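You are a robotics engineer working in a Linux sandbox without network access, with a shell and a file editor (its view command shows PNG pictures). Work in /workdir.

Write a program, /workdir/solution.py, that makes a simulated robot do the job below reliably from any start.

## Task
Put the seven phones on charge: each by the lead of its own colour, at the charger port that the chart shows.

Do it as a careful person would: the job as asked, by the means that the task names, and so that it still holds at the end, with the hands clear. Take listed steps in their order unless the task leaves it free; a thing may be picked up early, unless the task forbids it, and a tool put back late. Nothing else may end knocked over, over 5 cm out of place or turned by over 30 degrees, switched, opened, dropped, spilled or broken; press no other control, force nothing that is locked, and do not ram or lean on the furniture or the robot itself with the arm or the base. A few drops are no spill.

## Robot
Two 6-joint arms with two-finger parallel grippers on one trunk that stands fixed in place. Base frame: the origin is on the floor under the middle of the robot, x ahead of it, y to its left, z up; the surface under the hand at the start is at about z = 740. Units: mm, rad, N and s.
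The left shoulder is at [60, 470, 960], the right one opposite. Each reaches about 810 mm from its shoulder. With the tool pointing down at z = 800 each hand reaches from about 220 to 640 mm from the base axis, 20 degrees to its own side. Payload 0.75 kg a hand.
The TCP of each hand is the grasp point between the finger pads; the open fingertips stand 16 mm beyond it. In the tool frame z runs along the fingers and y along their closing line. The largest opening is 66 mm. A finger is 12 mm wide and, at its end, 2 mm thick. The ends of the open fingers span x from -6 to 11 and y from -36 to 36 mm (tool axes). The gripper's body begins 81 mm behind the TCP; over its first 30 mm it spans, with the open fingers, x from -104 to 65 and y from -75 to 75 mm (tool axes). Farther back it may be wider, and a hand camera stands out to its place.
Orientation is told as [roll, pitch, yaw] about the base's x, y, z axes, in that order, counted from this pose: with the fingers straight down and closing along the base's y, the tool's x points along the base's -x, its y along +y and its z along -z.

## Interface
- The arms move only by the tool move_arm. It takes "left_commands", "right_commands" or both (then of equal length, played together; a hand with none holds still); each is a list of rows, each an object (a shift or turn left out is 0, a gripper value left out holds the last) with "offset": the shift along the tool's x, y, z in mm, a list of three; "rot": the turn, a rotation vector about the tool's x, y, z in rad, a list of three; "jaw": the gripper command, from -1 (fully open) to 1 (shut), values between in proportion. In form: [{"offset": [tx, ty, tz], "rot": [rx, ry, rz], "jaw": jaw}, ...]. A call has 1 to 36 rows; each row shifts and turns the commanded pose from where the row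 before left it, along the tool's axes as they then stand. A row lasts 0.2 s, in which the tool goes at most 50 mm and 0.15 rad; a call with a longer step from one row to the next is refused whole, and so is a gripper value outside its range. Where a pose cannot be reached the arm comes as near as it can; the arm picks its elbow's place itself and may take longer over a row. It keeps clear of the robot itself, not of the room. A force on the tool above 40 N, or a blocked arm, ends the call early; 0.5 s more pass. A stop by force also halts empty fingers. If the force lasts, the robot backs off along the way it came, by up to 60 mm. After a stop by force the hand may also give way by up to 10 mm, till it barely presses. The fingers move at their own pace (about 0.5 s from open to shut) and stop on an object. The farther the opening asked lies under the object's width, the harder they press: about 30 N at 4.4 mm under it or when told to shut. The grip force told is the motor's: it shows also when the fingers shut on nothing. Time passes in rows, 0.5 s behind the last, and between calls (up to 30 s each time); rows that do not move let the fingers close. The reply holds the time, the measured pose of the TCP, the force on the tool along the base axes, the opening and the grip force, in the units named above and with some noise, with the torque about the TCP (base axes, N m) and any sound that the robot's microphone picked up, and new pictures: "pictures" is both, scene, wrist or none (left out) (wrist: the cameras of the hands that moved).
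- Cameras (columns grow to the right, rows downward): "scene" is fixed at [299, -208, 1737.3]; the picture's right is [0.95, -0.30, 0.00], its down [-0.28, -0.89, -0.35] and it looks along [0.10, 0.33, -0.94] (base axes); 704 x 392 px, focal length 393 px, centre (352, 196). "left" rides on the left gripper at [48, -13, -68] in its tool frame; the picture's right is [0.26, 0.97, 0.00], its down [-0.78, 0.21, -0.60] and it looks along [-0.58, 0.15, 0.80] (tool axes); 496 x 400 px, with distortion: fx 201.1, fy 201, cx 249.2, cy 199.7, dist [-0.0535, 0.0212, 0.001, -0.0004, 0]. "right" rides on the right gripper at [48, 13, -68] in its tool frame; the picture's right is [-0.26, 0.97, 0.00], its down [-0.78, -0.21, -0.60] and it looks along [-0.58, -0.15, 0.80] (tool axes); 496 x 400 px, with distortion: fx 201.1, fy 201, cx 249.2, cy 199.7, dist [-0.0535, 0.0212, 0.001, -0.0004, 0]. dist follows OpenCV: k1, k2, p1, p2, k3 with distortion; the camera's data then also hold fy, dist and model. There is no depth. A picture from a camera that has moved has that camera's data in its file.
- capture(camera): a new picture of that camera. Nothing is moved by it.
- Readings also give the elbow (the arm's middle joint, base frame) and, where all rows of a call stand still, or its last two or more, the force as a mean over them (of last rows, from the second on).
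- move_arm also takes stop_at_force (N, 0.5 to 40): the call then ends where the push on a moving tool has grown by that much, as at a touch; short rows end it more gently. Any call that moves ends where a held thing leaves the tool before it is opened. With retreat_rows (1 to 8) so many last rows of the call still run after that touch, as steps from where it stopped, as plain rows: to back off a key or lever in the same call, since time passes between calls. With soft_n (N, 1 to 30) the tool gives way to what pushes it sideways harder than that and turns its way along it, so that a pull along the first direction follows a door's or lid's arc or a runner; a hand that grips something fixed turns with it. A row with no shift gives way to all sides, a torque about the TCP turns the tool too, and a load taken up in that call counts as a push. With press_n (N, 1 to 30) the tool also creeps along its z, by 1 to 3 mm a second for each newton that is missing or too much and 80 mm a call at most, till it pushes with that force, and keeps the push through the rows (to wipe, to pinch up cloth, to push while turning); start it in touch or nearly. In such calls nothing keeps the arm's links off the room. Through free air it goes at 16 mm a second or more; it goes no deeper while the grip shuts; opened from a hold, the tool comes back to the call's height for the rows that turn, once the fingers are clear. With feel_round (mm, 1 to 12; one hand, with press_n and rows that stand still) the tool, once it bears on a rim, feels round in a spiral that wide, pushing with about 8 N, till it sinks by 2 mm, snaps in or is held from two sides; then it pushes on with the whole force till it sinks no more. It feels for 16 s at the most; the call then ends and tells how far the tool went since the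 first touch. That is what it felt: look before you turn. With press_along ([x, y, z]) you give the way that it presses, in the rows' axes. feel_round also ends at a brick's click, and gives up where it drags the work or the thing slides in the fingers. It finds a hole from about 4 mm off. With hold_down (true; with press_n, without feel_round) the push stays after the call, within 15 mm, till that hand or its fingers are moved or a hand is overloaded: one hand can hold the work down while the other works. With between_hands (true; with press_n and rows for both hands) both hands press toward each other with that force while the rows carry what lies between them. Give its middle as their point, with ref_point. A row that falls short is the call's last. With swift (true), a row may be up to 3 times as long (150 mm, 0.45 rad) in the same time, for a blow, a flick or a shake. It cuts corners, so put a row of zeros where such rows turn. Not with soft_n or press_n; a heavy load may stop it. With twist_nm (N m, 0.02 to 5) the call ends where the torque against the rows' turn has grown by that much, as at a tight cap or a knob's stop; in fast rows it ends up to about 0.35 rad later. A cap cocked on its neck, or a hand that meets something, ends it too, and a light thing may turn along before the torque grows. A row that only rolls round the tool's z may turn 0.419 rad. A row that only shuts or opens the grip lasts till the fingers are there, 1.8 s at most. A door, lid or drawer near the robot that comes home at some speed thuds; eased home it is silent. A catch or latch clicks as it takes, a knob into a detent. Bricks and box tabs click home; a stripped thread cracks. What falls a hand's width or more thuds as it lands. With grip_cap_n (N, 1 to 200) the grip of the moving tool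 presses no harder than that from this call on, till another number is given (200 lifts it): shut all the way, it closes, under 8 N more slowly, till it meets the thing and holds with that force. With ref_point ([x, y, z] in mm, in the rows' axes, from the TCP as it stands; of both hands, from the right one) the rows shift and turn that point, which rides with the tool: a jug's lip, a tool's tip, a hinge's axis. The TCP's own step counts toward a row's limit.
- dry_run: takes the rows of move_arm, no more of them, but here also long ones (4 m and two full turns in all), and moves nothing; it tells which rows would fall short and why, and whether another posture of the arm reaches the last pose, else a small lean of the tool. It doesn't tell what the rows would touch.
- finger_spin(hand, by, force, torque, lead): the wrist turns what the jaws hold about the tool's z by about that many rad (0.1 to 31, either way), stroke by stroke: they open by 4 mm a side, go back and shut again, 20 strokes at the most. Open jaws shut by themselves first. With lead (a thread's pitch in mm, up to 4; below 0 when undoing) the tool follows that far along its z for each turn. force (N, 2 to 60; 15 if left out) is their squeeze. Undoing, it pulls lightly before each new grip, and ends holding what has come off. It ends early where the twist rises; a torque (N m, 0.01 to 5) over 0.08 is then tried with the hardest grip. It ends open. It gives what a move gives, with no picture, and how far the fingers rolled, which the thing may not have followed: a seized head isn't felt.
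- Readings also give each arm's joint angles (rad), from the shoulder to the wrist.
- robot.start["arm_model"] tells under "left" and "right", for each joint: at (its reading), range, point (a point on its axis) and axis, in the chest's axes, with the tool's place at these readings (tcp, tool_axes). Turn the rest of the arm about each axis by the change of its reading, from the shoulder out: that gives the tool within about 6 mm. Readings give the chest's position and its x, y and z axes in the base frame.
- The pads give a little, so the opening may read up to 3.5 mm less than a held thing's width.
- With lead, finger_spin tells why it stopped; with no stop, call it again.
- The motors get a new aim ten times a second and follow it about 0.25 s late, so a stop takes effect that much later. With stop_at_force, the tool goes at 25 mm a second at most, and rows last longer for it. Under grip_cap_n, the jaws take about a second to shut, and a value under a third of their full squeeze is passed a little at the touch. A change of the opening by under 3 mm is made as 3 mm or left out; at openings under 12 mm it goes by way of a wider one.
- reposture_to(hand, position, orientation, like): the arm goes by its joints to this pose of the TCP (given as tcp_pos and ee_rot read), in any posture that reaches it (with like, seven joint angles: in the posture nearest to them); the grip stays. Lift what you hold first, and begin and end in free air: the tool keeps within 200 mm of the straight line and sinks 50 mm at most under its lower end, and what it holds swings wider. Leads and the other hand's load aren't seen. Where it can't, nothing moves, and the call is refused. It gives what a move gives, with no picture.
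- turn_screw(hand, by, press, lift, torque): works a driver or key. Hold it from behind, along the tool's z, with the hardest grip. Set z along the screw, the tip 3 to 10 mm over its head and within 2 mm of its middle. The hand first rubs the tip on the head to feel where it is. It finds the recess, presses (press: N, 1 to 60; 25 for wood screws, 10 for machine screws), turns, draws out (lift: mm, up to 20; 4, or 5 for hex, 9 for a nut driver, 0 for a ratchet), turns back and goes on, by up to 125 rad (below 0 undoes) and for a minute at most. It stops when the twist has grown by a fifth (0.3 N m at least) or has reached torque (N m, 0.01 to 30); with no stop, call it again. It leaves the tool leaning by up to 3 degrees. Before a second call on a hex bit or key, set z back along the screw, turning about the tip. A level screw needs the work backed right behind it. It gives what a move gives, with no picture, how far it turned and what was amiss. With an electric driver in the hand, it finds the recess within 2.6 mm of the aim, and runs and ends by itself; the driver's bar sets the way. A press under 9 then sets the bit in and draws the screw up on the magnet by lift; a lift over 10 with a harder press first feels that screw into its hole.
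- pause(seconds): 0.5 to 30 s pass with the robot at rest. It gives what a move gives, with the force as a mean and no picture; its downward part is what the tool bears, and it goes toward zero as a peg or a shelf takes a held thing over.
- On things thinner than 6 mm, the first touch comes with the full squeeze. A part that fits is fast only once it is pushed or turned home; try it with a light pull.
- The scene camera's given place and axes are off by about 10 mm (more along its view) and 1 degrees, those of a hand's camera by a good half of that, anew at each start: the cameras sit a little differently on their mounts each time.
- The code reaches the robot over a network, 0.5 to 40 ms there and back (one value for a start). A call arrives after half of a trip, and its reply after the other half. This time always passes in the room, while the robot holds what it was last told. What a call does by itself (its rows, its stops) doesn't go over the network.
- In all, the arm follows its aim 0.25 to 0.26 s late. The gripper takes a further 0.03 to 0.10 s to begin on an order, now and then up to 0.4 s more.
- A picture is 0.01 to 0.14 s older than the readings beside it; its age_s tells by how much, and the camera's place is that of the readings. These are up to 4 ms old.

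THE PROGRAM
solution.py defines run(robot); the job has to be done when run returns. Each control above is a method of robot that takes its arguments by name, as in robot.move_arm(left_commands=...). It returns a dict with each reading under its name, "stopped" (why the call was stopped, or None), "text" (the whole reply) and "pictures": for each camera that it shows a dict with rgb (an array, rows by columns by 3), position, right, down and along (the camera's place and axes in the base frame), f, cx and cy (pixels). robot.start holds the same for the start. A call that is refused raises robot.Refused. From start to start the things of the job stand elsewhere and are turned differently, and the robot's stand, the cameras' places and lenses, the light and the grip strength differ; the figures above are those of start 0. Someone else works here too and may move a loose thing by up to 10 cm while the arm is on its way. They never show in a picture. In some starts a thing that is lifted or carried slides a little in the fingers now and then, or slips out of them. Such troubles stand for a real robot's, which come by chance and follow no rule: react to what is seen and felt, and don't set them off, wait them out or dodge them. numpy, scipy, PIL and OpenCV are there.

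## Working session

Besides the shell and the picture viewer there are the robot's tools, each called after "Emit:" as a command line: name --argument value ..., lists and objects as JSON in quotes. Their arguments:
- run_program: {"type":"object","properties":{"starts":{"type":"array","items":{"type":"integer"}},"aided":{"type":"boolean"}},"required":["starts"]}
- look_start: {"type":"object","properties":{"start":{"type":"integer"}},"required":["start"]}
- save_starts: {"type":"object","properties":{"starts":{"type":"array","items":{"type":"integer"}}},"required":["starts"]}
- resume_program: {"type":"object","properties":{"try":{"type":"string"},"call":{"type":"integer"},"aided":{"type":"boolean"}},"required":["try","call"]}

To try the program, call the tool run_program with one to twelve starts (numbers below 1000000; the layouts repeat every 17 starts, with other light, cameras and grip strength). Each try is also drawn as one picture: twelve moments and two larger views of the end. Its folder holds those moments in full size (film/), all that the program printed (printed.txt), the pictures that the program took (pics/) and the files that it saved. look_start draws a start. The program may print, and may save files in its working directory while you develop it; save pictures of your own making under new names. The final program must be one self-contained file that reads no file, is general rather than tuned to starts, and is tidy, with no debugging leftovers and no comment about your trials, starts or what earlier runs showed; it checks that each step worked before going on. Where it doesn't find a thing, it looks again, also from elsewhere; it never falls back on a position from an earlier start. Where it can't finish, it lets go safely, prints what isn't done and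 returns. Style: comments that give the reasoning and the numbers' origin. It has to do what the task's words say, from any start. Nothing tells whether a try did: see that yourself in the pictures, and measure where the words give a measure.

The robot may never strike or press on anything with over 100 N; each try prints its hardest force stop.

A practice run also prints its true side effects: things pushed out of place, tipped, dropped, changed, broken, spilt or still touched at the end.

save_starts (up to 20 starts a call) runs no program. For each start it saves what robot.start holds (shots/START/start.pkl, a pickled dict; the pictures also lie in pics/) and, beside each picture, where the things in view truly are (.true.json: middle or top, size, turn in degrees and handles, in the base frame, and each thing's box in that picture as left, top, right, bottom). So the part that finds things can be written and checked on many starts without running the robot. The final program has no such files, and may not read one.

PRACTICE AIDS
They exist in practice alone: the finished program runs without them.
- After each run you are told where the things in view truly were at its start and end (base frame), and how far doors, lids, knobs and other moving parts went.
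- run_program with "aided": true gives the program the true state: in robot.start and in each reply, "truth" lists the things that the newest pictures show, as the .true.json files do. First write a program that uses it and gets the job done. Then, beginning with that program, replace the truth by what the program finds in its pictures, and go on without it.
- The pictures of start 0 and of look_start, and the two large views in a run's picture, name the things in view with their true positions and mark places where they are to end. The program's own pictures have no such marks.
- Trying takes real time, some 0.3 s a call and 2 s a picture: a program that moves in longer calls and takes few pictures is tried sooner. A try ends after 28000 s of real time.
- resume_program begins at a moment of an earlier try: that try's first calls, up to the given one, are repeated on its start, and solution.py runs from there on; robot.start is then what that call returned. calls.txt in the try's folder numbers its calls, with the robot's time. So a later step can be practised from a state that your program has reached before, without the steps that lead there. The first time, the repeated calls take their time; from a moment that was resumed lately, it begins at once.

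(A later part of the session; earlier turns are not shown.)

```bash
cd /workdir; cat src/d_arm.py src/e_hold.py
```

```text
# ---------------------------------------------------------------- the arms

DOWN = np.diag([-1.0, 1.0, -1.0])  # the tool's axes with the fingers straight down
JOINTS = [0, 1, 3, 4, 5, 6]  # the third of the seven readings belongs to no joint


def aim(point, lean, heading=0.0):
    """A hand pose whose fingers lean forward from straight down and face along `heading`."""
    return Pose(turn(heading * Z) @ turn(-lean * Y) @ DOWN, point)


class Chain:
    """One arm's kinematics, from the robot's own model."""

    def __init__(self, start, side):
        model = start["arm_model"][side]
        chest = np.array(start["chest position"])
        self.at = np.array(model["at"])[JOINTS]
        self.limits = np.array(model["range"])[JOINTS]
        self.points = np.array(model["point"])[JOINTS] + chest
        self.axes = unit(np.array(model["axis"])[JOINTS])
        self.tool = Pose(Rotation.from_matrix(np.array(model["tool_axes"]).T).as_matrix(), model["tcp"] + chest)

    def forward(self, q):
        """Tool pose and its Jacobian."""
        link, points, axes = Pose(), [], []
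        for point, axis, R in zip(self.points, self.axes, turn(self.axes * (q - self.at)[:, None])):
            points.append(link(point))
            axes.append(link.R @ axis)
            link = link @ Pose(R, point - R @ point)
        tool = link @ self.tool
        return tool, np.vstack([np.cross(axes, tool.p - np.array(points)).T, np.array(axes).T])

    def solve(self, pose, q):
        """Joint angles near q that give this pose, or None."""
        q = np.array(q, float)
        for _ in range(40):
            tool, J = self.forward(q)
            step = np.linalg.lstsq(J, pose.minus(tool), rcond=None)[0]
            if abs(step).max() < 1e-6:
                return q
            q += step * min(1, 0.4 / abs(step).max())
        return None

    def posture(self, pose):
        """The one set of joint angles for this pose with the elbow up and the wrist bent its usual way."""
        away = pose.p - self.points[0]
        turned = self.axes[0, 2] * np.arctan2(away[1], away[0])
        q = self.solve(pose, [turned, 0.6, 1.6, -0.5, 0.8, turned + 0.5])
        if q is not None and np.sin(q[4]) < 0:
            q = self.solve(pose, q * [1, 1, 1, 1, -1, 1] + [0, 0, 0, np.pi, 0, np.pi])
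        if q is None:
            return None
        q = (q + np.pi) % (2 * np.pi) - np.pi
        return q if ((q > self.limits[:, 0] + 0.02) & (q < self.limits[:, 1] - 0.02)).all() else None


class Arm:
    """Moves one hand in the station's frame and learns, from every picture, where it truly is.

    A Kalman filter holds the station's place in the base frame (x, y, z, yaw), the six joints'
    zero errors, what is left of the camera mount's error, and a small local error (gear play)
    that fades as the hand moves on.
    """
    STATIC = np.r_[100, 100, 4, 0.2, np.array([1.2, 0.6, 0.6, 3.5, 2, 3.5]) * DEG, [0.7] * 3, [0.3 * DEG] * 3]
    LOCAL = np.r_[[0.5] * 3, [0.15 * DEG] * 3]
    STIFFNESS = 1e3 * np.array([76, 220, 232, 58, 120, 20])  # N mm per rad, from torque and lag in a push

    def __init__(self, robot, side):
        self.robot, self.side = robot, side
        self.sign = 1 if side == "left" else -1
        self.chain = Chain(robot.start, side)
        self.mount = nominal_mount(side)
        self.state = np.r_[500.0, 100.0, TABLE_Z, np.zeros(19)]  # a rough middle of the table
        self.doubt = np.diag(np.r_[self.STATIC, self.LOCAL] ** 2)
        self.q = self.wood = None
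        self.read(robot.start)
        self.command = self.told

    def read(self, reply):
        def own(name):
            return np.array(reply[f"{self.side}_{name}"], float)
        self.told = Pose(Rotation.from_euler("xyz", own("ee_rot")).as_matrix() @ DOWN, own("tcp_pos"))
        # Joint readings come in steps of 0.1 degree, 1 mm at the hand; the pose reads ten times finer.
        coarse = own("joint angles")[JOINTS]
        tool, J = self.chain.forward(coarse)
        weighted = J.T @ spread([0.05] * 3, [0.03 * DEG] * 3)
        q = coarse + np.linalg.solve(weighted @ J + spread([0.1 * DEG] * 6), weighted @ self.told.minus(tool))
        if self.q is not None:
            keep = np.r_[np.ones(16), np.full(6, np.exp(-abs(q - self.q).sum() / 0.3))]
            self.state *= keep
            self.doubt = self.doubt * np.outer(keep, keep) + np.diag(np.r_[np.zeros(16), self.LOCAL ** 2] * (1 - keep ** 2))
        self.q, self.reply = q, reply
        self.opening, self.force = float(own("opening")), own("force")

    @staticmethod
    def station_in_base(state):
        return Pose(turn(state[3] * Z), state[:3])

    def in_base(self, vector):
        return turn(self.state[3] * Z) @ vector

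    def camera_at(self, q, state):
        tool = self.chain.forward(q + state[4:10])[0]
        return (self.station_in_base(state).inv() @ tool @ self.mount.moved(state[10:16])).moved(state[16:])

    @property
    def camera(self):
        return self.camera_at(self.q, self.state)

    @property
    def hand(self):
        return self.camera @ self.mount.inv()

    def joints_for(self, hand):
        """The readings at which the fingers would truly have this pose, or None."""
        camera = (hand @ self.mount).moved(-self.state[16:])
        q = self.chain.posture(self.station_in_base(self.state) @ camera @ self.mount.moved(self.state[10:16]).inv())
        return None if q is None else q - self.state[4:10]

    # ---- seeing

    def picture(self):
        pictures = self.reply["pictures"] or self.robot.capture(camera=self.side)["pictures"]
        picture = Picture(pictures[self.side])
        picture.fingers = finger_mask(picture, self.mount, self.opening)
        self.wood = wood_in(picture) if self.wood is None else self.wood
        picture.balanced = (picture.rgb * WOOD / self.wood).astype(np.float32)
        return picture

    def camera_slopes(self):
        camera = self.camera
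        return slopes(lambda step: self.camera_at(self.q, self.state + step).minus(camera), len(self.state))

    def learn(self, fit):
        """Takes in a measured camera pose."""
        before = self.state
        noise = np.linalg.inv(fit.information + spread([1e3] * 3, [10] * 3))
        for _ in range(3):
            H = self.camera_slopes()
            gain = self.doubt @ H.T @ np.linalg.inv(H @ self.doubt @ H.T + noise)
            self.state = before + gain @ (fit.pose.minus(self.camera) + H @ (self.state - before))
        self.doubt = self.doubt - gain @ H @ self.doubt

    def locate(self, picture, afresh=False, covered=0):
        """Matches the station to the picture and learns from it. Returns the fit, or None."""
        hidden = cv2.dilate(picture.fingers | covered, np.ones((7, 7)))

        def usable(camera, edges, uv):
            return ~behind_charger(camera.p, edges.points) & (sample(hidden, uv) == 0)

        H = self.camera_slopes()
        doubt = H @ self.doubt @ H.T
        if afresh:
            guesses = search_station(picture, self.told @ self.mount, hidden)
            prior = spread([20] * 3, [3 * DEG] * 3)
        else:
            draws = np.random.default_rng(0).multivariate_normal(np.zeros(6), doubt, 12)
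            guesses = [self.camera] + [self.camera.moved(1.5 * draw) for draw in draws]
            prior = np.linalg.inv(9 * doubt)
        fits = []
        for guess in guesses:
            fits.append(fit_edges([(picture, picture.value, STATION, usable)], guess, prior, (5, 4, 3, 2, 2, 1.5, 1.5)))
            if fits[-1].share > 0.8 and not afresh:
                break
        # A right match seats over 80 % of the edges that leads do not cover, a wrong one under half.
        fit = max(fits, key=lambda f: len(f.seated), default=None)
        if fit is None or fit.share < 0.55 or len(fit.seated) < 25:
            return None
        self.learn(fit)
        return fit

    # ---- moving

    def rows_to(self, pose, pace=35.0, count=1):
        """Rows that take the command straight to this base-frame pose at `pace` mm a row."""
        start, change, rows = self.command, pose.minus(self.command), []
        count = max(count, int(np.ceil(max(np.linalg.norm(change[:3]) / pace, np.linalg.norm(change[3:]) / 0.12))))
        for k in range(1, count + 1):
            # The robot keeps only tenths of a millimetre of a row, so the rest is carried on.
            step = self.command.inv() @ start.moved(change * k / count)
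            offset, rot = step.p.round(1), turn_vector(step.R).round(3)
            rows.append({"offset": offset.tolist(), "rot": rot.tolist()})
            self.command = self.command @ Pose(turn(rot), offset)
        return rows

    def play(self, rows, look, **options):
        for first in range(0, len(rows), 36):
            if look and first + 36 >= len(rows):
                options["pictures"] = "wrist"
            try:
                self.read(self.robot.move_arm(**{f"{self.side}_commands": rows[first:first + 36]}, **options))
                stop = self.reply["stopped"]
            except self.robot.Refused as refusal:
                stop = refusal
            if stop:
                self.command = self.told
                raise Trouble(stop)

    def finish(self, rows, opening=None, look=False, **options):
        """Plays the rows, with the fingers going to `opening` on the way, and comes to rest."""
        # A picture is older than its readings, so the arm must stand still before it is taken.
        rows = rows + [{}, {}]
        if opening is not None:
            rows[0]["jaw"] = 1 - opening / 33
        self.play(rows, look, **options)

    def needs(self, hand):
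        q = self.joints_for(hand)
        if q is None:
            raise Trouble(f"the {self.side} hand cannot reach {hand.p.round()}")
        return q

    def go(self, hand, pace=20.0, **more):
        """Straight to this hand pose."""
        self.finish(self.rows_to(self.chain.forward(self.needs(hand))[0], pace), **more)

    def swing(self, q, **more):
        """To these joint angles by the joints, which never folds the wrist through its dead point."""
        start = self.chain.solve(self.command, self.q)
        start = self.q if start is None else start
        goal = self.chain.forward(q)[0].p
        count = int(max(abs(q - start).max() / 0.12, np.linalg.norm(goal - self.command.p) / 32)) + 1
        floor, rows = min(goal[2], self.command.p[2]), []
        for k in range(1, count + 1):
            # The joints' way is an arc, which must not sag toward the table.
            pose = self.chain.forward(start + (q - start) * k / count)[0]
            rows += self.rows_to(pose.shifted(max(floor - pose.p[2], 0) * Z), 45.0)
        self.finish(rows, **more)

    def travel(self, hand, **more):
        self.swing(self.needs(hand), **more)

    def nudge(self, shift, pace=10.0, **more):
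        """Shifts the command, and so keeps what earlier nudges did against the joints' friction."""
        self.finish(self.rows_to(self.command.shifted(self.in_base(shift)), pace, 2), **more)

    def rise(self):
        """Up to where the fingertips pass 25 mm over the phones."""
        if self.hand.p[2] < 100:
            self.nudge((105 - self.hand.p[2]) * Z, pace=20)

    def grip(self, opening, look=False):
        self.finish([{}], opening, look)

    def ease(self, hand):
        """Degrees to spare at this pose before the wrist's dead point, a joint's stop or a straight elbow."""
        q = self.joints_for(hand)
        if q is None:
            return -np.inf
        stops = np.minimum(q - self.chain.limits[:, 0], self.chain.limits[:, 1] - q).min()
        return min(q[4] - 8 * DEG, 2 * (stops - 2 * DEG), (q[2] - 30 * DEG) / 2, (130 * DEG - abs(q[3])) / 3) / DEG

    def give(self, point, force):
        """How far the command must lie beyond the hand (base frame) to push with `force` at its `point`."""
        tool, J = self.chain.forward(self.q)
        force = self.in_base(force)
        return J @ (J.T @ np.r_[force, np.cross(tool.R @ point, force)] / self.STIFFNESS)


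class Trouble(Exception):
    """A step did not work out."""


# ---------------------------------------------------------------- one plug in one hand

FINGERTIP = np.array([[-0.4, 0, 16], [9.3, 0, 16]])  # its front and rear corner, tool frame
CARRY_Z = 78.0  # just clear of the phones: the higher a plug goes, the more it tugs at other leads
ROAM_Z = 85.0  # for empty fingertips: over the phones and the cords that hang from them
GAP = 5.5  # from finger to plug before the grip: twice the hand's error, yet little room for a cord

End = namedtuple("End", "colour plug")
# The fingers lean forward by `lean` and meet the lead `back` mm behind the plug's shoulder.
Grip = namedtuple("Grip", "arm lean back")


def hand_at(plug, pose, grip):
    """The hand that grips a plug in this pose, with the fingertips as low as its underside."""
    hand = aim([0, 0, 0], grip.lean, pose.heading)
    tips, spot = hand(FINGERTIP), pose(-grip.back * X)
    under = pose(-min(grip.back, plug.length) * X)[2] - plug.height / 2
    # Heights from one picture are up to 3 mm off, so a plug that seems so near a top lies on it.
    top = CHARGER_TOP if spot[0] > 0 and under > CHARGER_TOP - 5 else 0
    return hand.shifted(np.r_[spot[:2] - tips.mean(0)[:2], max(under - 3, top) - tips[:, 2].min()])


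def hand_points(opening):
    """Points on the outside of the fingers, the camera and the gripper's body (tool frame)."""
    up = np.arange(0, 84, 4.0)[:, None]
    finger = np.vstack([[x, opening / 2 + 2.1, 16] + up * [slope, 0.44, -1]
                        for x, slope in ((-0.4, -0.37), (4.5, -0.08), (9.3, 0.2))])
    return np.vstack([finger, finger * [1, -1, 1], np.mgrid[35:66:10, -36:37:12, -56:-55].reshape(3, -1).T,
                      np.mgrid[-104:66:13, -75:76:15, -81:-80].reshape(3, -1).T])


def clearance(points, columns):
    """How far the points stay from upright columns, each given as its x range, y range and top."""
    x, y, z = points.T[..., None]
    near, far, right, left, top = np.transpose(columns)
    return np.max([near - x, x - far, right - y, y - left, z - top], 0).min()


class Hold:
    """A plug between the fingers; `inside` is its pose in the hand's frame."""

    def __init__(self, end, grip, inside):
        self.end, self.grip, self.inside = end, grip, inside
        self.arm, self.plug = grip.arm, end.plug
        self.lodged = False  # the tongue is in its mouth, so the hand must not rise
        self.firm = False  # it was felt to go home

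    @property
    def tip(self):
        return (self.arm.hand @ self.inside)(self.plug.tongue * X)

    def hand_for(self, tip):
        """The hand pose that holds the plug level and straight with its tip at this point."""
        return Pose(p=tip - self.plug.tongue * X) @ self.inside.inv()

    def check(self):
        # The pads give by about half a millimetre; a cord or the other kind of plug makes nearly four.
        if abs(self.arm.opening + 0.6 - self.plug.width) > 1.3:
            raise Trouble(f"the fingers are {self.arm.opening} mm apart, which is not the plug's width")

    def lift(self, columns):
        """Draws the plug back from whatever is over it, and raises it."""
        pose, half = self.arm.hand @ self.inside, self.plug.width / 2
        body = pose(np.mgrid[-self.plug.length:self.plug.tongue:8j, -half:half:3j, 0:1].reshape(3, -1).T)
        back = next((b for b in range(0, 60, 5) if clearance(body - b * X, columns) > 3), 60)
        if back:
            self.arm.nudge(-back * X + Z)
        self.arm.nudge(max(CARRY_Z - pose.p[2], 0) * Z, pace=15)

    def lay_down(self, pose, roll=0.0):
        hand = hand_at(self.plug, pose, self.grip)
        self.arm.travel(hand.shifted(CARRY_Z * Z))
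        if roll:
            rolled = pose @ Pose(turn(roll * X)) @ pose.inv() @ hand
            rolled = rolled.shifted((5 - rolled(hand_points(self.plug.width + 2 * GAP))[:, 2].min()) * Z)
            hand = rolled if self.arm.ease(rolled) > 0 else hand
        self.arm.go(hand.shifted(10 * Z))
        self.arm.nudge((hand.p[2] + 2 - self.arm.hand.p[2]) * Z)

    def measure(self):
        """Finds the plug between the fingers, and the hand before the station, in the last picture."""
        arm = self.arm
        self.check()
        picture = arm.picture()
        near = finger_mask(picture, arm.mount, arm.opening, [np.sign(arm.mount.p[1])])
        # The fingers leave it free only to slide and pivot in their own plane.
        prior = spread(3, 0.3, 3, 1 * DEG, 5 * DEG, 1 * DEG)
        fit = fit_plug(picture, arm.mount, *self.end, self.inside, prior, hidden=near)
        if fit.share < 0.75:
            slips = [self.inside @ Pose(turn(pitch * DEG * Y), shift * X) for pitch in (-15, 0, 15) for shift in (-4, 4)]
            fit = max([fit] + [fit_plug(picture, arm.mount, *self.end, slip, prior, 8, near) for slip in slips],
                      key=lambda f: f.share)
        note('  measure', fit.share, len(fit.seated), (self.inside.inv() @ fit.pose).minus(Pose()) * SC, arm.opening)  #dev
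        snap(picture, arm.mount, self.plug, fit.pose)  #dev
        if fit.share < 0.6:
            raise Trouble("the plug cannot be made out between the fingers")
        self.inside = fit.pose
        if self.inside.inv()(FINGERTIP)[:, 0].max() > -2:
            raise Trouble("the fingers are too far forward for the plug to go home")
        c = arm.hand  #dev
        fit = arm.locate(picture, covered=picture.cover([(arm.mount.inv() @ self.inside)(body_corners(self.plug, 1))]))
        note('  locate', fit and (fit.share, len(fit.seated), arm.hand.minus(c) * SC))  #dev

    def line_up(self, mouth):
        """Brings the tip up to the mouth, until it touches or is 3 mm in."""
        arm = self.arm
        arm.go(self.hand_for(mouth - 19 * X), pace=10, look=True)
        self.measure()
        # While all joints keep turning one way their friction stays the same, so small
        # corrections are followed; once one reverses, the hand sticks for millimetres.
        for gap in (14, 10, 7, 5, 3.5, 2.5):
            arm.nudge((mouth - gap * X - self.tip) * [1, 0.6, 0.6])
            note('  gap', gap, self.tip - mouth, arm.force)  #dev
        # The force reading is mostly friction, so the touch shows as the hand falling behind.
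        lag = 0.0
        while lag < 2.0 and self.tip[0] < mouth[0] + 3:
            before = self.tip[0]
            arm.nudge(X + (mouth - self.tip) * [0, 0.6, 0.6])
            lag = max(0.0, lag + 1 - (self.tip[0] - before))
            note('  feel', lag, self.tip - mouth, arm.force)  #dev

    def push(self, mouth):
        """Pushes straight in, ever harder, and relaxes. Returns whether the plug sticks in the mouth."""
        arm, touch, free, tongue = self.arm, self.tip, self.arm.command, self.plug.tongue
        force, aside, depths, snapped = 0.0, np.zeros(3), [touch[0] - mouth[0]] * 2, False
        self.lodged = self.firm = missed = False
        while force < 36 and not (self.firm or missed):
            # A plug that has just jumped needs no more force; near the robot's 40 N stop, steps are halved.
            if depths[-1] - depths[-2] < 2:
                force += 2 if np.linalg.norm(arm.force) < 29 else 1
            # Pivoting between the pads, the plug would buckle sideways unless the hand is held to its line.
            aside = 0.8 * aside + 0.6 * (touch - self.tip) * [0, 1, 1]
            pushing = free.shifted(arm.in_base(aside + (self.tip - touch) * X))
            try:
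                arm.finish(arm.rows_to(pushing.moved(arm.give(self.inside(tongue * X), force * X)), 10, 2))
                load = np.linalg.norm(arm.force)
            except Trouble:
                force = load = 40
            note('  push', force, self.tip - mouth, arm.force, tru(arm.reply, f'{self.plug.name} {self.end.colour} plug'))  #dev
            depths.append(self.tip[0] - mouth[0])
            # The last 3 or 4 mm go in one jump; the tip's own place is known to 2 mm at worst.
            deep = depths[-1] > tongue - 2.2
            snapped |= deep and depths[-1] - depths[-3] > 2.5
            self.firm = deep and load > 33 or snapped and (load > 28 or depths[-1] - depths[-2] < 0.5)
            missed = (abs(self.tip - touch)[1:].max() > 3 or depths[-1] > tongue + 4.5
                      or force >= 18 and depths[-1] < 0.5)
        self.lodged = not missed and depths[-1] > 2.5
        arm.finish(arm.rows_to(free.shifted(arm.in_base((self.tip - touch - 2) * X)), 10))
        note('  relaxed', self.tip - mouth, arm.force, self.lodged, self.firm)  #dev
        self.check()
        return self.lodged

    def press(self, mouth):
        """For a plug that was gripped in its mouth: pushes it the rest of the way."""
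        self.lodged = True
        self.arm.finish([], look=True)
        self.measure()
        self.lodged = abs(self.tip - mouth)[1:].max() < 3
        return self.lodged and self.push(mouth)

    def insert(self, mouth, detour):
        """detour: how far aside to come down, because a cord hangs over the mouth."""
        arm = self.arm
        # Coming down close to the station keeps the cords of other leads behind the plug.
        arm.travel(self.hand_for((mouth - 38 * X + detour * Y) * [1, 1, 0] + CARRY_Z * Z))
        if detour:
            arm.go(self.hand_for(mouth - 30 * X + detour * Y + 5 * Z))
        arm.go(self.hand_for(mouth - 32 * X + (5 if detour else 12) * Z), look=True)
        self.measure()
        # The mouth's chamfer catches about a millimetre, so that is the step of the search.
        for aside in (0 * Z, Z, -Z, 2 * Z, 1.2 * Y, -1.2 * Y, -2 * Z):
            self.line_up(mouth + aside)
            if self.push(mouth + aside):
                return
            note('  MISSED')  #dev
            arm.nudge((mouth[0] - 30 - self.tip[0]) * X)
        raise Trouble("the plug does not go in")
```

```bash
cd /workdir; sed -n 228,275p src/f_job.py; cat src/g_run.py; cat dev/devbase.py; cat dev/mk.sh dev/final.sh
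```

```text
                   (RACK_X, 220, -RACK_HALF, RACK_HALF, PHONE_TOP)]
        for end in self.seated:
            (x, y, z), plug = self.mouths[end], end.plug
            columns.append((x - plug.length - SLEEVE, x, y - plug.width / 2, y + plug.width / 2, z + plug.height / 2))
        return columns

    def grips(self, end, pose, backs):
        """(ease, drawback, grip) for each way to take the plug without striking anything firm."""
        plug, columns = end.plug, self.columns
        points = hand_points(plug.width + 2 * GAP)
        for back in backs:
            # A cord in the strips where the fingers come down would be pinched with the plug.
            strip = np.mgrid[-7:8, 2.5:GAP + 5, 0:1].reshape(3, -1).T + [-back, plug.width / 2, 0]
            crowded = sample(self.clutter, cells(pose(np.r_[strip, strip * [1, -1, 1]]))).mean()
            for arm in self.arms:
                for lean in LEANS:
                    grip = Grip(arm, lean, back)
                    hand = hand_at(plug, pose, grip)
                    if clearance(hand(points) + 3 * Z, columns) > 2 and (ease := arm.ease(hand)) > 0:
                        drawback = 40 * crowded + abs(back - 15) / 4 + abs(lean / DEG - 30) / 10
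                        yield ease, drawback + self.chance.uniform(0, 0.3), grip

    def ease_at_mouth(self, end, grip):
        """Under 15 degrees of lean the fingers' front edges would meet the charger before the plug is home."""
        mouth = Pose(p=self.mouths[end])
        return grip.arm.ease(hand_at(end.plug, mouth, grip)) if grip.lean > 14 * DEG else -np.inf

    def direct_grip(self, end, pose):
        """The best grip that takes the plug all the way into its mouth, or None."""
        options = [(min(ease, self.ease_at_mouth(end, grip), 14), drawback, grip)
                   for ease, drawback, grip in self.grips(end, pose, ON_BODY)]
        best = max((option for option in options if option[0] > 0), key=lambda o: o[0] - o[1], default=None)
        note('  grip', best and (best[0], best[1], best[2].arm.side, best[2].lean / DEG, best[2].back))  #dev
        return best and best[2]

    def free_place(self, end, grip, near):
        """A bare place, not far off, where this grip can lay the plug and one grip can take it home."""
        onward = [other for other in (Grip(arm, lean, 15) for arm in self.arms for lean in LEANS)
                  if self.ease_at_mouth(end, other) > 0]
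        # Near enough to the table's edge for room, yet not so near that the cord's loop hangs over it.
        places = np.mgrid[-180:-49:10, -320:321:10, 0:1].reshape(3, -1).T + end.plug.height / 2 * Z
        middles = places - end.plug.length / 2 * X
        crowded = sample(cv2.blur(self.clutter, (23, 25)), cells(middles))
        way = np.linalg.norm((places - near)[:, :2], axis=1)
        # Leads whose turn is yet to come may well come after this plug's.
        snared = sum(self.snare(colour, end, middles) * (0.2 if self.loose(colour) and colour != self.current else 1)
                     for colour in COLOURS)
        for k in np.argsort(12 * crowded + snared + way / 120 + 10 * (way < 30)):


def run(robot):
    robot = Spy(robot)  #dev
    job = Job(robot)
    try:
        if RESUME: load_job(job, RESUME)  #dev
        else: job.prepare()  #dev
        #final job.prepare()
        job.work()
    except Trouble as trouble:
        print(f"Giving up: {trouble}.")
        job.recover()
    finally: dump(robot.start)  #dev
    for arm in job.arms:
        try:
            job.park(arm)
        except Trouble as trouble:
            print(f"While parking, {trouble}.")
    left = [f"the {plug.name} {colour} plug" for colour in COLOURS for plug in (WIDE, NARROW)
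            if End(colour, plug) not in job.seated]
    print("Not plugged in: " + ", ".join(left) + "." if left else "All seven phones are on charge.")


import pickle, time, os, sys, gzip
np.set_printoptions(suppress=True, linewidth=200, precision=2, legacy='1.25')
SC=np.r_[1,1,1,57.3,57.3,57.3]
RESUME=None;CAP=1000;OVERVIEW=False;DBG=[];LOG=[];SNAPS=[];NOTE=[];CALL=[0]
class Spy:
    """records every call"""
    def __init__(s,robot): s.robot=robot;s.start=robot.start;s.Refused=robot.Refused;s.n=0
    def __getattr__(s,name):
        f=getattr(s.robot,name)
        def g(**k):
            r=f(**k);s.n+=1;CALL[0]=s.n
            LOG.append(dict(n=s.n,name=name,args=k,r=dict(r,pictures={c:{a:b for a,b in p.items() if a!='rgb'} for c,p in r['pictures'].items()})));return r
        return g
def fmt(x):
    if isinstance(x,(float,np.floating)): return '%.2f'%x
    if isinstance(x,tuple): return '('+' '.join(fmt(y) for y in x)+')'
    return str(x)
def note(*a):
    with open('notes.txt','a') as f: f.write('#%d '%CALL[0]+' '.join(fmt(x) for x in a)+'\n')
def show(pic,cam,items,sc=3,box=None):
    im=cv2.resize(pic.rgb[:,:,::-1],None,fx=sc,fy=sc,interpolation=cv2.INTER_CUBIC).clip(0,255).astype(np.uint8)
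    for plug,pose in items:
        e=plug_outline(plug,(pose.inv()@cam).p);uv=pic.pixels(cam.inv()(pose(e.points)))
        for u in uv[::2]: cv2.circle(im,(int((u[0]+.5)*sc),int((u[1]+.5)*sc)),1,(255,255,0) if plug is WIDE else (255,0,255),-1)
        u=pic.pixels(cam.inv()(pose([plug.tongue,0,0])));cv2.circle(im,(int((u[0]+.5)*sc),int((u[1]+.5)*sc)),1,(0,0,255),-1)
    if box:
        u=pic.pixels(cam.inv()(items[0][1]([-8,0,0])));im=cv2.getRectSubPix(im,(box*sc,box*sc),(float(u[0]*sc),float(u[1]*sc)))
    return im[::-1,::-1].copy()
def snap(pic,cam,plug,pose):
    os.makedirs('snaps',exist_ok=True);im=show(pic,cam,[(plug,pose)],3,100);cv2.putText(im,str(CALL[0]),(3,14),0,.5,(255,255,255),1)
    SNAPS.append(0);cv2.imwrite('snaps/%04d_%d.png'%(CALL[0],len(SNAPS)),im)
def save_job(job,name=None):
    k=lambda e:(e.colour,e.plug.name)
    pickle.dump(dict(arms={a.side:dict(state=a.state,doubt=a.doubt,wood=a.wood,mount=(a.mount.R,a.mount.p),command=(a.command.R,a.command.p)) for a in job.arms},
      parked=[a.side for a in job.parked],seen={k(e):(v.R,v.p) for e,v in job.seen.items()},seated=[k(e) for e in job.seated],offered=[k(e) for e in job.offered],leeway={k(e):v for e,v in job.leeway.items()},
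      mouths={k(e):v for e,v in job.mouths.items()},current=job.current,clutter=job.clutter.astype(np.float16),leads={c:(10*v).astype(np.uint8) for c,v in job.leads.items()}),gzip.open(name or 'job%d.pkl'%CALL[0],'wb',1))
def load_job(job,name):
    d=pickle.load((gzip.open if open(name,'rb').read(2)==b'\x1f\x8b' else open)(name,'rb'));E=lambda k:End(k[0],{'wide':WIDE,'narrow':NARROW}[k[1]])
    for a in job.arms:
        v=d['arms'][a.side];a.state=v['state'];a.doubt=v['doubt'];a.wood=v['wood'];a.mount=Pose(*v['mount']);a.command=Pose(*v['command'])
    job.parked={a for a in job.arms if a.side in d['parked']}
    job.seen={E(k):Pose(*v) for k,v in d['seen'].items()};job.seated={E(k) for k in d['seated']};job.offered={E(k) for k in d['offered']}
    job.leeway={E(k):v for k,v in d.get('leeway',{}).items()}
    job.mouths={E(k):v for k,v in d['mouths'].items()};job.clutter=d['clutter'].astype(np.float32);job.current=d.get('current');job.leads={c:(v/10).astype(np.float32) for c,v in d.get('leads',job.leads).items()}
def dump(start=None):
    pickle.dump((start,LOG),open('log.pkl','wb'))
def tru(r,name):
    for t in r.get('truth') or []:
        if t['name']==name: return t['centre'],t['yaw'],t['tilt']
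def extra(r):
    return [l for l in r['text'].split('\n') if not l.startswith(('left','right','chest','clock'))]
PORTS=dict(red=2,white=1,green=5,yellow=3,blue=4,purple=7,orange=6);SLOTS=dict(zip('red white green yellow blue purple orange'.split(),range(7)))
def ortho(pic,cam,z=4.0,sc=1.5,box=(110,-290,330,-330)):
    x,y=np.meshgrid(np.arange(box[0],box[1],-1/sc),np.arange(box[2],box[3],-1/sc),indexing='ij')
    uv=pic.pixels(cam.inv()(np.stack([x,y,np.full_like(x,z)],-1)))
    ok=pic.inside(uv)&(sample(pic.fingers,uv)==0)
    return (sample(pic.rgb,uv)*ok[...,None])[:,:,::-1].clip(0,255).astype(np.uint8)
def overview(job,y=0,label=''):
    if not OVERVIEW: return
    arm,pic=job.overlook(np.array([-150.,y,0]),300)
    im=ortho(pic,arm.camera);cv2.putText(im,'%d %s'%(CALL[0],label),(3,20),0,.7,(255,255,255),2)
    os.makedirs('over',exist_ok=True);cv2.imwrite('over/%04d.png'%CALL[0],im)
MOS={}
def mosaic(arm,p,first,last):
    x,y=np.meshgrid(np.arange(110,-290,-1.),np.arange(450,-450,-1.),indexing='ij');P=np.stack([x,y,np.full_like(x,3)],-1)
    if first: MOS.update(im=np.zeros(x.shape+(3,),np.float32),best=np.zeros(x.shape))
    uv=p.pixels(arm.camera.inv()(P));ok=p.inside(uv)&(sample(p.fingers,uv)==0)
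    q=ok/np.linalg.norm(P-arm.camera.p,axis=-1);m=q>MOS['best'];MOS['im'][m]=sample(p.balanced,uv)[m];MOS['best'][m]=q[m]
    if last:
        im=MOS['im'][:,:,::-1].clip(0,255).astype(np.uint8).copy();cv2.putText(im,str(CALL[0]),(3,390),0,.8,(255,255,255),2)
        os.makedirs('mos',exist_ok=True);cv2.imwrite('mos/%04d.png'%CALL[0],im)
def traced(pic,cam,way):
    im=ortho(pic,cam,2).copy();cv2.putText(im,'%d trace'%CALL[0],(3,20),0,.7,(255,255,255),2)
    for q in way: cv2.circle(im,(int((330-q[1])*1.5),int((110-q[0])*1.5)),1,(0,0,0),-1)
    os.makedirs('over',exist_ok=True);cv2.imwrite('over/%04d.png'%CALL[0],im)
#!/bin/bash
# dev build: dev/mk.sh 'RESUME="..."' 'OVERVIEW=True'
cd /workdir; cat src/[a-y]_*.py dev/devbase.py > solution.py; for l in "$@"; do echo "$l" >> solution.py; done; python -c "import ast;ast.parse(open('solution.py').read())"
#!/bin/bash
cd /workdir; cat src/[a-y]_*.py | grep -v '#dev$' | sed 's/#final //' > solution.py; python -c "import ast;ast.parse(open('solution.py').read())"
```

```bash
cd /workdir; cat src/c_plugs.py; cat src/a_geom.py
```

```text
# ---------------------------------------------------------------- colours and plugs

# The leads' colours in a picture that is balanced so that the table's wood reads WOOD.
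WOOD = np.array([200.0, 165.0, 110.0])
COLOURS = {"red": (200, 64, 60), "white": (237, 237, 237), "green": (76, 156, 88), "yellow": (226, 192, 62),
           "blue": (68, 108, 195), "purple": (135, 88, 174), "orange": (228, 116, 58)}


def tint(rgb):
    """Place on the colour wheel, the same in light and shade."""
    r, g, b = np.moveaxis(np.asarray(rgb, np.float32), -1, 0)
    return np.stack([r - g, (r + g - 2 * b) / 3 ** 0.5], -1) / (r + g + b + 10)[..., None]


def wood_in(picture):
    """The table's colour in this picture, or None if little of it shows."""
    r, g, b = picture.rgb.reshape(-1, 3).T
    wood = (r > 1.08 * g) & (r < 1.4 * g) & (g > 1.2 * b) & (g < 2 * b) & (b > 40) & (r < 250)
    return np.median(picture.rgb.reshape(-1, 3)[wood], 0) if wood.mean() > 0.1 else None


def likeness(picture, colour):
    """From -1 to 1: how surely each pixel has this colour."""
    if colour not in picture.likeness:
        here = tint(picture.balanced)

        # Sheen pales a colour and shade deepens it, so each is a stretch of a ray on the wheel.
        def distance(rgb, palest=0.72, deepest=1.5):
            ray = tint(rgb)
            depth = np.clip(here @ ray / (ray @ ray + 1e-6), palest, deepest)
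            return np.hypot(here[..., 0] - depth * ray[0], here[..., 1] - depth * ray[1])

        rivals = [distance(rgb) for name, rgb in COLOURS.items() if name != colour] + [distance(WOOD, 0.85, 1.2)]
        margin = np.min(rivals, 0) - distance(COLOURS[colour])
        # Black things have any tint, and bare metal has that of white.
        lit = (picture.balanced.max(-1) / max(COLOURS[colour]) - (0.45 if colour == "white" else 0.25)) / 0.1
        picture.likeness[colour] = np.clip(np.minimum(margin / 0.05, lit), -1, 1).astype(np.float32)
    return picture.likeness[colour]


def lead_likeness(picture, colour):
    """The same, less what only passes for this lead: bare tongues, and other leads' rims blurred into the wood."""
    like = likeness(picture, colour).copy()
    rims = {"orange": ["red"], "purple": ["blue"], "white": ["blue", "purple", "green"], "yellow": ["green"]}
    for other in rims.get(colour, []):
        like[cv2.dilate(likeness(picture, other), np.ones((5, 5))) > np.maximum(like - 0.9, -0.3)] = -1
    if colour == "white":
        _, labels, boxes, _ = cv2.connectedComponentsWithStats((like > 0).astype(np.uint8))
        like[(boxes[:, 2:4].max(1) < 18)[labels]] = -1
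    return like


# A plug's frame: the origin is where the tongue leaves the body, x runs out along the tongue.
# The bodies are boxes with rounded edges; sizes in mm as measured in pictures.
Plug = namedtuple("Plug", "name length width height tongue tip_width tip_height")
WIDE = Plug("wide", 27.3, 16.4, 8.75, 9.0, 12.0, 2.7)
NARROW = Plug("narrow", 25.5, 12.7, 8.0, 6.5, 8.3, 0.7)
ROOT, TIP = 1, 2  # tags of the edges where the tongue comes into view and where it ends
ROUNDING, SLEEVE, CORD = 1.15, 10.0, 390.0  # edge radius; lengths of the cord's sleeves and of the cord


def corners(low, high):
    return np.array([[x, y, z] for x in (low[0], high[0]) for y in (low[1], high[1]) for z in (low[2], high[2])], float)


def body_corners(plug, grown=0.0):
    half = np.array([0, plug.width / 2, plug.height / 2]) + grown
    return corners(-half - plug.length * X, half)


def plug_outline(plug, eye, without=None):
    """The outline as seen from `eye` (plug frame), less where the cord crosses it and less one tag."""
    edges, axes = Edges(), np.eye(3)
    half = np.array([plug.length, plug.width, plug.height]) / 2 - ROUNDING
    for a, b, c in ((0, 1, 2), (1, 2, 0), (2, 0, 1)):
        for s, t in ((1, 1), (1, -1), (-1, 1), (-1, -1)):
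            core = s * half[b] * axes[b] + t * half[c] * axes[c] - plug.length / 2 * X
            view = (eye - core) * (1 - axes[a])
            lean = ROUNDING / max(np.linalg.norm(view), ROUNDING)
            for side in (1, -1):
                out = lean * unit(view) + side * np.sqrt(1 - lean ** 2) * np.cross(axes[a], unit(view))
                if out[b] * s > 0 and out[c] * t > 0:
                    middle, reach = core + ROUNDING * out, (half[a] - 0.3) * axes[a]
                    edges.line(middle - reach, middle + reach, -out, int(2 * half[a]))
    tip, half = np.array([plug.tongue, 0, plug.tip_height / 2]), plug.tip_width / 2
    # Seen flatly from behind, the body hides the whole tongue.
    sight = tip + (eye - tip) * (plug.height / 2 - tip[2]) / max(eye[2] - tip[2], 1)
    if sight[0] > 0.7:
        edges.tags[(edges.points[:, 0] > -ROUNDING) & (abs(edges.points[:, 1] - sight[1]) < half)] = ROOT
        edges.line(tip - 0.9 * half * Y, tip + 0.9 * half * Y, -X, int(2 * half), tag=TIP)
    rays = unit(eye - edges.points)
    cord = np.outer(np.linspace(-plug.length - SLEEVE - 10, -plug.length - 1, 12), X)
    apart = np.linalg.norm(np.cross(cord[:, None] - edges.points, rays), axis=2).min(0)
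    edges.rows = edges.rows[(apart > 4) & (edges.tags != without)]
    return edges


def fit_plug(picture, camera, colour, plug, guess, prior, reach=4.0, hidden=None):
    """Refines a plug's pose in the frame that `camera` is given in."""
    hidden = cv2.dilate(picture.fingers if hidden is None else hidden, np.ones((3, 3)), iterations=2)

    def eye(pose):
        return pose.inv() @ camera

    def usable(_camera, _edges, uv):
        return sample(hidden, uv) == 0

    # The colour's likeness pulls in from afar; the picture's own edges are then more exact.
    like = 50 * cv2.GaussianBlur(likeness(picture, colour), (0, 0), 1)
    fits = []
    # A bright tongue passes for part of a white body, a dull one does not; both are tried.
    for vague, exact in ((TIP, None), (ROOT, None)) if colour == "white" else ((TIP, TIP),):
        pose = guess
        for image, reaches, without in ((like, (reach, reach), vague), (like, (3, 2), vague),
                                        (picture.balanced, (1.5, 1.5, 1.2), exact)):
            views = [(picture, image, plug_outline(plug, eye(pose).p, without), usable)]
            fit = fit_edges(views, guess, prior, reaches, pose, eye, faint=6.0, bloom=0.15)
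            pose = fit.pose
        fits.append(fit)
    return max(fits, key=lambda fit: fit.share)


class Sighting(namedtuple("Sighting", "score plug pose")):
    @property
    def middle(self):
        return self.pose(-self.plug.length / 2 * X)


def match_body(patch, colour, slant):
    """Score and pose of a plug's middle in a top view of likeness, 1 px to the mm, about its centre."""
    plug = Plug("either", *(np.add(WIDE[1:], NARROW[1:]) / 2))
    matches = []
    for heading in np.arange(0, 360, 10) * DEG:
        pose = Pose(turn(heading * Z)) @ Pose(p=plug.length / 2 * X)

        def shape(points):
            flat = pose(points)[:, :2] - points[:, 2:] * slant
            hull = cv2.convexHull(np.round(8 * (flat[:, ::-1] + 45)).astype(np.int32))
            return cv2.fillConvexPoly(np.zeros((91, 91), np.uint8), hull, 1, shift=3) > 0

        body, rim = shape(body_corners(plug, -1.0)), shape(body_corners(plug, 3.0))
        # The cord tells the back from the front.
        cord = shape(corners([-plug.length - SLEEVE - 5, -1, -1], [-plug.length, 1, 1])) & ~body
        rim &= ~shape(body_corners(plug, 1.0)) & ~shape(corners([-plug.length - SLEEVE, -4, -3], [0, 4, 3]))
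        if colour == "white":
            rim &= ~shape(corners([0, -6, -2], [plug.tongue, 6, 2]))
        kernel = 0.45 * body / body.sum() - 0.4 * rim / rim.sum() + 0.15 * cord / max(cord.sum(), 1)
        score = cv2.matchTemplate(patch, kernel.astype(np.float32), cv2.TM_CCORR)
        i, j = np.unravel_index(np.argmax(score), score.shape)
        matches.append((float(score[i, j]), Pose(pose.R, [i - 15, j - 15, 0])))
    return max(matches, key=lambda match: match[0])


def table_view(picture, camera, points, steep):
    """Pixels of points on the table, and which of them show, at an elevation whose sine is over `steep`."""
    uv = picture.pixels(camera.inv()(points))
    rays = camera.p - points
    return uv, (picture.inside(uv) & (sample(picture.fingers, uv) == 0) & (unit(rays)[..., 2] > steep)
                & (np.linalg.norm(rays, axis=-1) < 380) & ~on_station(camera.p, points))


def shows(picture, camera, colour, plug, pose):
    """Whether the plug's colour fills most of what should show of its top."""
    top = np.mgrid[2 - plug.length:-2:10j, -4:4:5j, 3:4].reshape(3, -1).T
    uv = picture.pixels(camera.inv()(pose(top)))
    uv = uv[picture.inside(uv) & (sample(picture.fingers, uv) == 0)]
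    return len(uv) > 0 and (sample(likeness(picture, colour), uv) > 0).mean() > 0.4


def spot_plugs(picture, camera, colour, kinds, around, level, covered):
    """Plugs of this colour within 170 mm of `around`, best first, on the table or the charger's top."""
    low = around - 170
    x, y = np.mgrid[:340, :340]
    ground = np.stack([x + low[0], y + low[1], np.full(x.shape, level + 4.0)], -1)
    # Flatter than 20 degrees, or from afar, a plug is too few pixels to judge.
    uv, seen = table_view(picture, camera, ground, steep=0.33)
    seen &= sample(covered, uv) == 0
    if level:
        seen &= (ground[..., 0] > -25) & (abs(ground[..., 1]) < CHARGER_HALF + 15)
    like = np.pad(sample(likeness(picture, colour), uv) * seen, 70)
    # Cords are 4 mm thick and vanish under this opening; bodies do not.
    lumps = cv2.morphologyEx((like > 0).astype(np.uint8), cv2.MORPH_OPEN, cv2.getStructuringElement(2, (9, 9)))
    sightings = []
    for _ in range(8):
        if not lumps.any():
            break
        i, j = np.unravel_index(np.argmax(cv2.blur(lumps.astype(np.float32), (15, 15)) * lumps), lumps.shape)
        middle = np.array([low[0] + i - 70, low[1] + j - 70, level + 4.0])
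        ray = camera.p - middle
        score, match = match_body(like[i - 60:i + 61, j - 60:j + 61], colour, ray[:2] / ray[2])
        cv2.circle(lumps, (int(j), int(i)), 12, 0, -1)
        cv2.circle(lumps, (int(j + match.p[1]), int(i + match.p[0])), 20, 0, -1)
        if score > 0.55:
            # Colour bleeds too much to tell the two kinds apart; their edges do it.
            fits = {plug: fit_plug(picture, camera, colour, plug, match.shifted(middle) @ Pose(p=plug.length / 2 * X),
                                   spread(3, 3, 1, 3 * DEG, 3 * DEG, 10 * DEG)) for plug in kinds}
            plug = max(fits, key=lambda kind: fits[kind].share)
            sightings.append(Sighting((score + fits[plug].share) / 2, plug, fits[plug].pose))
    # One body also matches, less well, when it is taken the wrong way round or half off.
    sightings.sort(key=lambda sighting: -sighting.score)
    return [one for k, one in enumerate(sightings) if one.score > 0.55
            and all(np.linalg.norm(one.middle - better.middle) > 14 for better in sightings[:k])]


def trace_cord(picture, camera, colour, start, headings):
    """The way of a cord over the table, in 5 mm steps, from a point on it for as far as it shows.

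    A beam search keeps the smooth ways that stay on the cord's colour; so it goes straight on at crossings.
    """
    # A step on the cord gains 1, one on bare wood loses 0.7, and one where it may be hidden loses little.
    hidden = picture.fingers | (np.max([likeness(picture, other) for other in COLOURS], 0) > 0)
    gains = np.clip(lead_likeness(picture, colour) + 0.3, np.where(hidden, -0.1, -0.7), 1).astype(np.float32)
    gains[[0, -1]] = gains[:, [0, -1]] = -0.1
    start = camera.p + (start - camera.p) * (camera.p[2] - 2) / (camera.p[2] - start[2])
    bends = np.arange(-24, 25, 8) * DEG
    paths, scores = np.tile(start, (len(headings), 1, 1)), np.zeros(len(headings))
    best = 0, paths[0]
    for _ in range(int(CORD / 5)):
        parent = np.repeat(np.arange(len(paths)), len(bends))
        headings = (headings[:, None] + bends).ravel()
        heads = paths[parent, -1] + 5 * np.c_[np.cos(headings), np.sin(headings), 0 * headings]
        walked = (np.linalg.norm(paths[parent] - heads[:, None], axis=2) < 4).any(1)
        gain = np.where(walked, -0.5, sample(gains, picture.pixels(camera.inv()(heads))))
        scores = scores[parent] + gain - 2 * np.resize(bends, len(heads)) ** 2
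        ranked = np.argsort(-scores)
        _, firsts = np.unique(np.c_[heads[:, :2] / 2, headings / 0.2][ranked].round(), axis=0, return_index=True)
        keep = ranked[np.sort(firsts)[:300]]
        paths = np.concatenate([paths[parent[keep]], heads[keep, None]], 1)
        headings, scores = headings[keep], scores[keep]
        if scores[0] > best[0]:
            best = scores[0], paths[0]
    return best[1]
from collections import Counter, namedtuple
from itertools import combinations, permutations

import cv2
import numpy as np
from scipy.spatial.transform import Rotation

X, Y, Z = np.eye(3)
DEG = np.pi / 180


# ---------------------------------------------------------------- geometry

def turn(vector):
    return Rotation.from_rotvec(vector).as_matrix()


def turn_vector(matrix):
    return Rotation.from_matrix(matrix).as_rotvec()


def unit(v):
    return v / np.maximum(np.linalg.norm(v, axis=-1, keepdims=True), 1e-9)


class Pose:
    """A frame in its parent: calling it maps points, @ chains frames."""

    def __init__(self, R=np.eye(3), p=(0, 0, 0)):
        self.R, self.p = np.array(R, float), np.array(p, float)

    def __matmul__(self, other):
        return Pose(self.R @ other.R, self(other.p))

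    def __call__(self, points):
        return np.asarray(points, float) @ self.R.T + self.p

    def inv(self):
        return Pose(self.R.T, -self.R.T @ self.p)

    def moved(self, step):
        """Shifted by step[:3] and turned in place by step[3:], in the parent's axes."""
        return Pose(turn(step[3:6]) @ self.R, self.p + step[:3])

    def shifted(self, shift):
        return Pose(self.R, self.p + shift)

    def minus(self, other):
        return np.r_[self.p - other.p, turn_vector(self.R @ other.R.T)]

    @property
    def heading(self):
        """Where the frame's y axis says that it faces, as an angle from the parent's x."""
        return np.arctan2(-self.R[0, 1], self.R[1, 1])


def slopes(function, size):
    """Jacobian of function(step) at step = 0."""
    zero = function(np.zeros(size))
    return np.stack([(function(1e-5 * e) - zero) / 1e-5 for e in np.eye(size)], -1)


def spread(*sigmas):
    """Information matrix of independent errors with these standard deviations."""
    return np.diag(1 / np.hstack(sigmas) ** 2.0)


# ---------------------------------------------------------------- pictures

class Picture:
    def __init__(self, data):
        self.rgb = data["rgb"].astype(np.float32)
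        # The strongest channel tells any colour from black, whatever its hue.
        self.value = self.rgb.max(2)
        self.focal = np.array([data["f"], data.get("fy", data["f"])])
        self.centre = np.array([data["cx"], data["cy"]])
        self.dist = np.array(data.get("dist", np.zeros(5)), float)
        axes = np.array([data["right"], data["down"], data["along"]], float).T
        self.told = Pose(Rotation.from_matrix(axes).as_matrix(), data["position"])
        self.likeness = {}

    def pixels(self, points):
        """Camera-frame points to pixels; what is behind or far aside lands outside."""
        xy = np.clip(points[..., :2] / np.maximum(points[..., 2:], 1.0), -2.2, 2.2)
        x, y = xy[..., 0], xy[..., 1]
        k1, k2, p1, p2, k3 = self.dist
        r2 = x * x + y * y
        radial = 1 + r2 * (k1 + r2 * (k2 + r2 * k3))
        bent = np.stack([x * radial + 2 * p1 * x * y + p2 * (r2 + 2 * x * x),
                         y * radial + p1 * (r2 + 2 * y * y) + 2 * p2 * x * y], -1)
        return np.where((points[..., 2:] > 1.0) & (r2[..., None] < 4), bent * self.focal + self.centre, -1e3)

    def cover(self, solids):
        """Mask of the pixels that these convex solids (camera-frame corners) cover."""
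        mask = np.zeros(self.value.shape, np.uint8)
        for corners in solids:
            hull = cv2.convexHull((corners[:, :2] / np.maximum(corners[:, 2:], 1)).astype(np.float32))[:, 0]
            rim = np.concatenate([np.linspace(a, b, 12) for a, b in zip(hull, np.roll(hull, -1, 0))])
            rim /= np.maximum(1, np.linalg.norm(rim, axis=1, keepdims=True) / 1.9)
            uv = self.pixels(10 * np.c_[rim, np.ones(len(rim))])
            cv2.fillPoly(mask, [np.round(8 * uv).astype(np.int32)], 1, shift=3)
        return mask

    def inside(self, uv, margin=3):
        return ((uv > margin) & (uv < np.array(self.value.shape[::-1]) - 1 - margin)).all(-1)


def sample(image, uv, border=cv2.BORDER_REPLICATE):
    """The image at any array of pixel places."""
    flat = uv.reshape(-1, 2)
    grid = np.resize(flat, (len(flat) // 1024 + 1, 1024, 2)).astype(np.float32)
    values = cv2.remap(image, grid, None, cv2.INTER_LINEAR, borderMode=border)
    return values.reshape((-1,) + image.shape[2:])[:len(flat)].reshape(uv.shape[:-1] + image.shape[2:])


def find_edges(image, uv, normal, reach):
    """Nearest strong edge along each normal: its offset (px) and contrast.

    In a grey image only a rise counts; in a colour image any change does.
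    """
    steps = np.arange(-reach - 1.5, reach + 1.6, 0.5)
    line = uv[:, None] + steps[:, None] * normal[:, None]
    across = (normal[:, ::-1] * [1, -1])[:, None]
    profile = sum(sample(image, line + s * across) for s in (-1, 0, 1)) / 3
    rise = profile[:, 4:] + profile[:, 3:-1] - profile[:, 1:-3] - profile[:, :-4]
    if image.ndim == 3:
        rise = np.linalg.norm(rise, axis=2)
    at = steps[2:-2]
    peak = (rise[:, 1:-1] >= rise[:, :-2]) & (rise[:, 1:-1] > rise[:, 2:])
    best = np.argmax(peak * rise[:, 1:-1] / (1 + (at[1:-1] / reach) ** 2), 1) + 1
    n = np.arange(len(uv))
    a, b, c = rise[n, best - 1], rise[n, best], rise[n, best + 1]
    offset = at[best] + 0.25 * (a - c) / np.minimum(a - 2 * b + c, -1e-6)
    found = peak[n, best - 1] & (b > 0)
    return np.where(found, offset, 0), np.where(found, b / 2, 0)


class Edges:
    """Points on a thing's edges, each with the edge's direction and its brighter side."""

    def __init__(self):
        self.rows = np.zeros((0, 14))

    def line(self, a, b, bright, count, face=(0, 0, 0), room=50.0, tag=0):
        """face: the surface's normal; room: mm to the next edge, which blurs into this one."""
        a, b = np.array(a, float), np.array(b, float)
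        rows = [np.r_[a + (b - a) * t, unit(b - a), unit(np.array(bright, float)), face, room, tag]
                for t in (np.arange(count) + 0.5) / count]
        self.rows = np.vstack([self.rows, rows])

    @property
    def points(self):
        return self.rows[:, :3]

    @property
    def tags(self):
        return self.rows[:, 13]

    def project(self, picture, camera):
        """Pixels, normals toward the bright side, and which edges face the camera large enough."""
        view = camera.inv()
        uv = picture.pixels(view(self.points))
        along = unit(picture.pixels(view(self.points + 0.1 * self.rows[:, 3:6])) - uv)
        normal = along[:, ::-1] * [1, -1]
        scale = 10 * ((picture.pixels(view(self.points + 0.1 * self.rows[:, 6:9])) - uv) * normal).sum(1)
        face = self.rows[:, 9:12]
        facing = ((unit(camera.p - self.points) * face).sum(1) > 0.2) | ~face.any(1)
        shown = picture.inside(uv) & facing & (abs(scale) * self.rows[:, 12] > 2)
        return uv, normal * np.sign(scale)[:, None], shown


# information: what the pictures say of the pose; seated: tags of the edges that sit right;
# share: their part of all edges that should show.
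Fit = namedtuple("Fit", "pose information seated share")


def fit_edges(views, guess, prior, reaches, start=None, eye=lambda pose: pose, faint=4.0, bloom=0.2):
    """Finds the pose that puts a thing's edges onto those in the pictures.

    views: (picture, image, edges, usable); usable(camera, edges, uv) says what is not hidden.
    eye(pose) is the camera in the thing's frame; prior is the information in the guess.
    """
    pose = start or guess
    for reach in reaches:
        information, pull, seated, count = np.zeros((6, 6)), np.zeros(6), [], 0
        for picture, image, edges, usable in views:
            uv, normal, shown = edges.project(picture, eye(pose))
            if usable:
                shown &= usable(eye(pose), edges, uv)
            if shown.sum() < 3:
                continue
            points, normal = edges.points[shown], normal[shown]
            offset, contrast = find_edges(image, uv[shown], normal, reach)
            J = slopes(lambda step: (picture.pixels(eye(pose.moved(step)).inv()(points)) * normal).sum(1), 6)
            # Neighbouring points share their errors, so each counts as good to half a pixel only.
            weight = (contrast > faint) * np.minimum(1, contrast / (4 * faint)) / (1 + (offset / (0.3 * reach)) ** 2)
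            weight /= max(0.5, 0.25 * reach) ** 2
            # Blur makes bright parts look fatter: each kind of edge may be off as a whole.
            kinds = edges.tags[shown][:, None] == np.unique(edges.tags)
            A = np.c_[J, offset, kinds]
            N = A.T @ (A * weight[:, None])
            N = N[:7, :7] - N[:7, 7:] @ np.linalg.solve(N[7:, 7:] + spread([bloom] * kinds.shape[1]), N[7:, :7])
            information += N[:6, :6]
            pull += N[:6, 6]
            count += shown.sum()
            seated += list(edges.tags[shown][(contrast > 2 * faint) & (abs(offset) < 0.6)])
        pose = pose.moved(np.linalg.solve(information + prior, pull - prior @ pose.minus(guess)))
    return Fit(pose, information, np.array(seated), len(seated) / max(count, 1))
```

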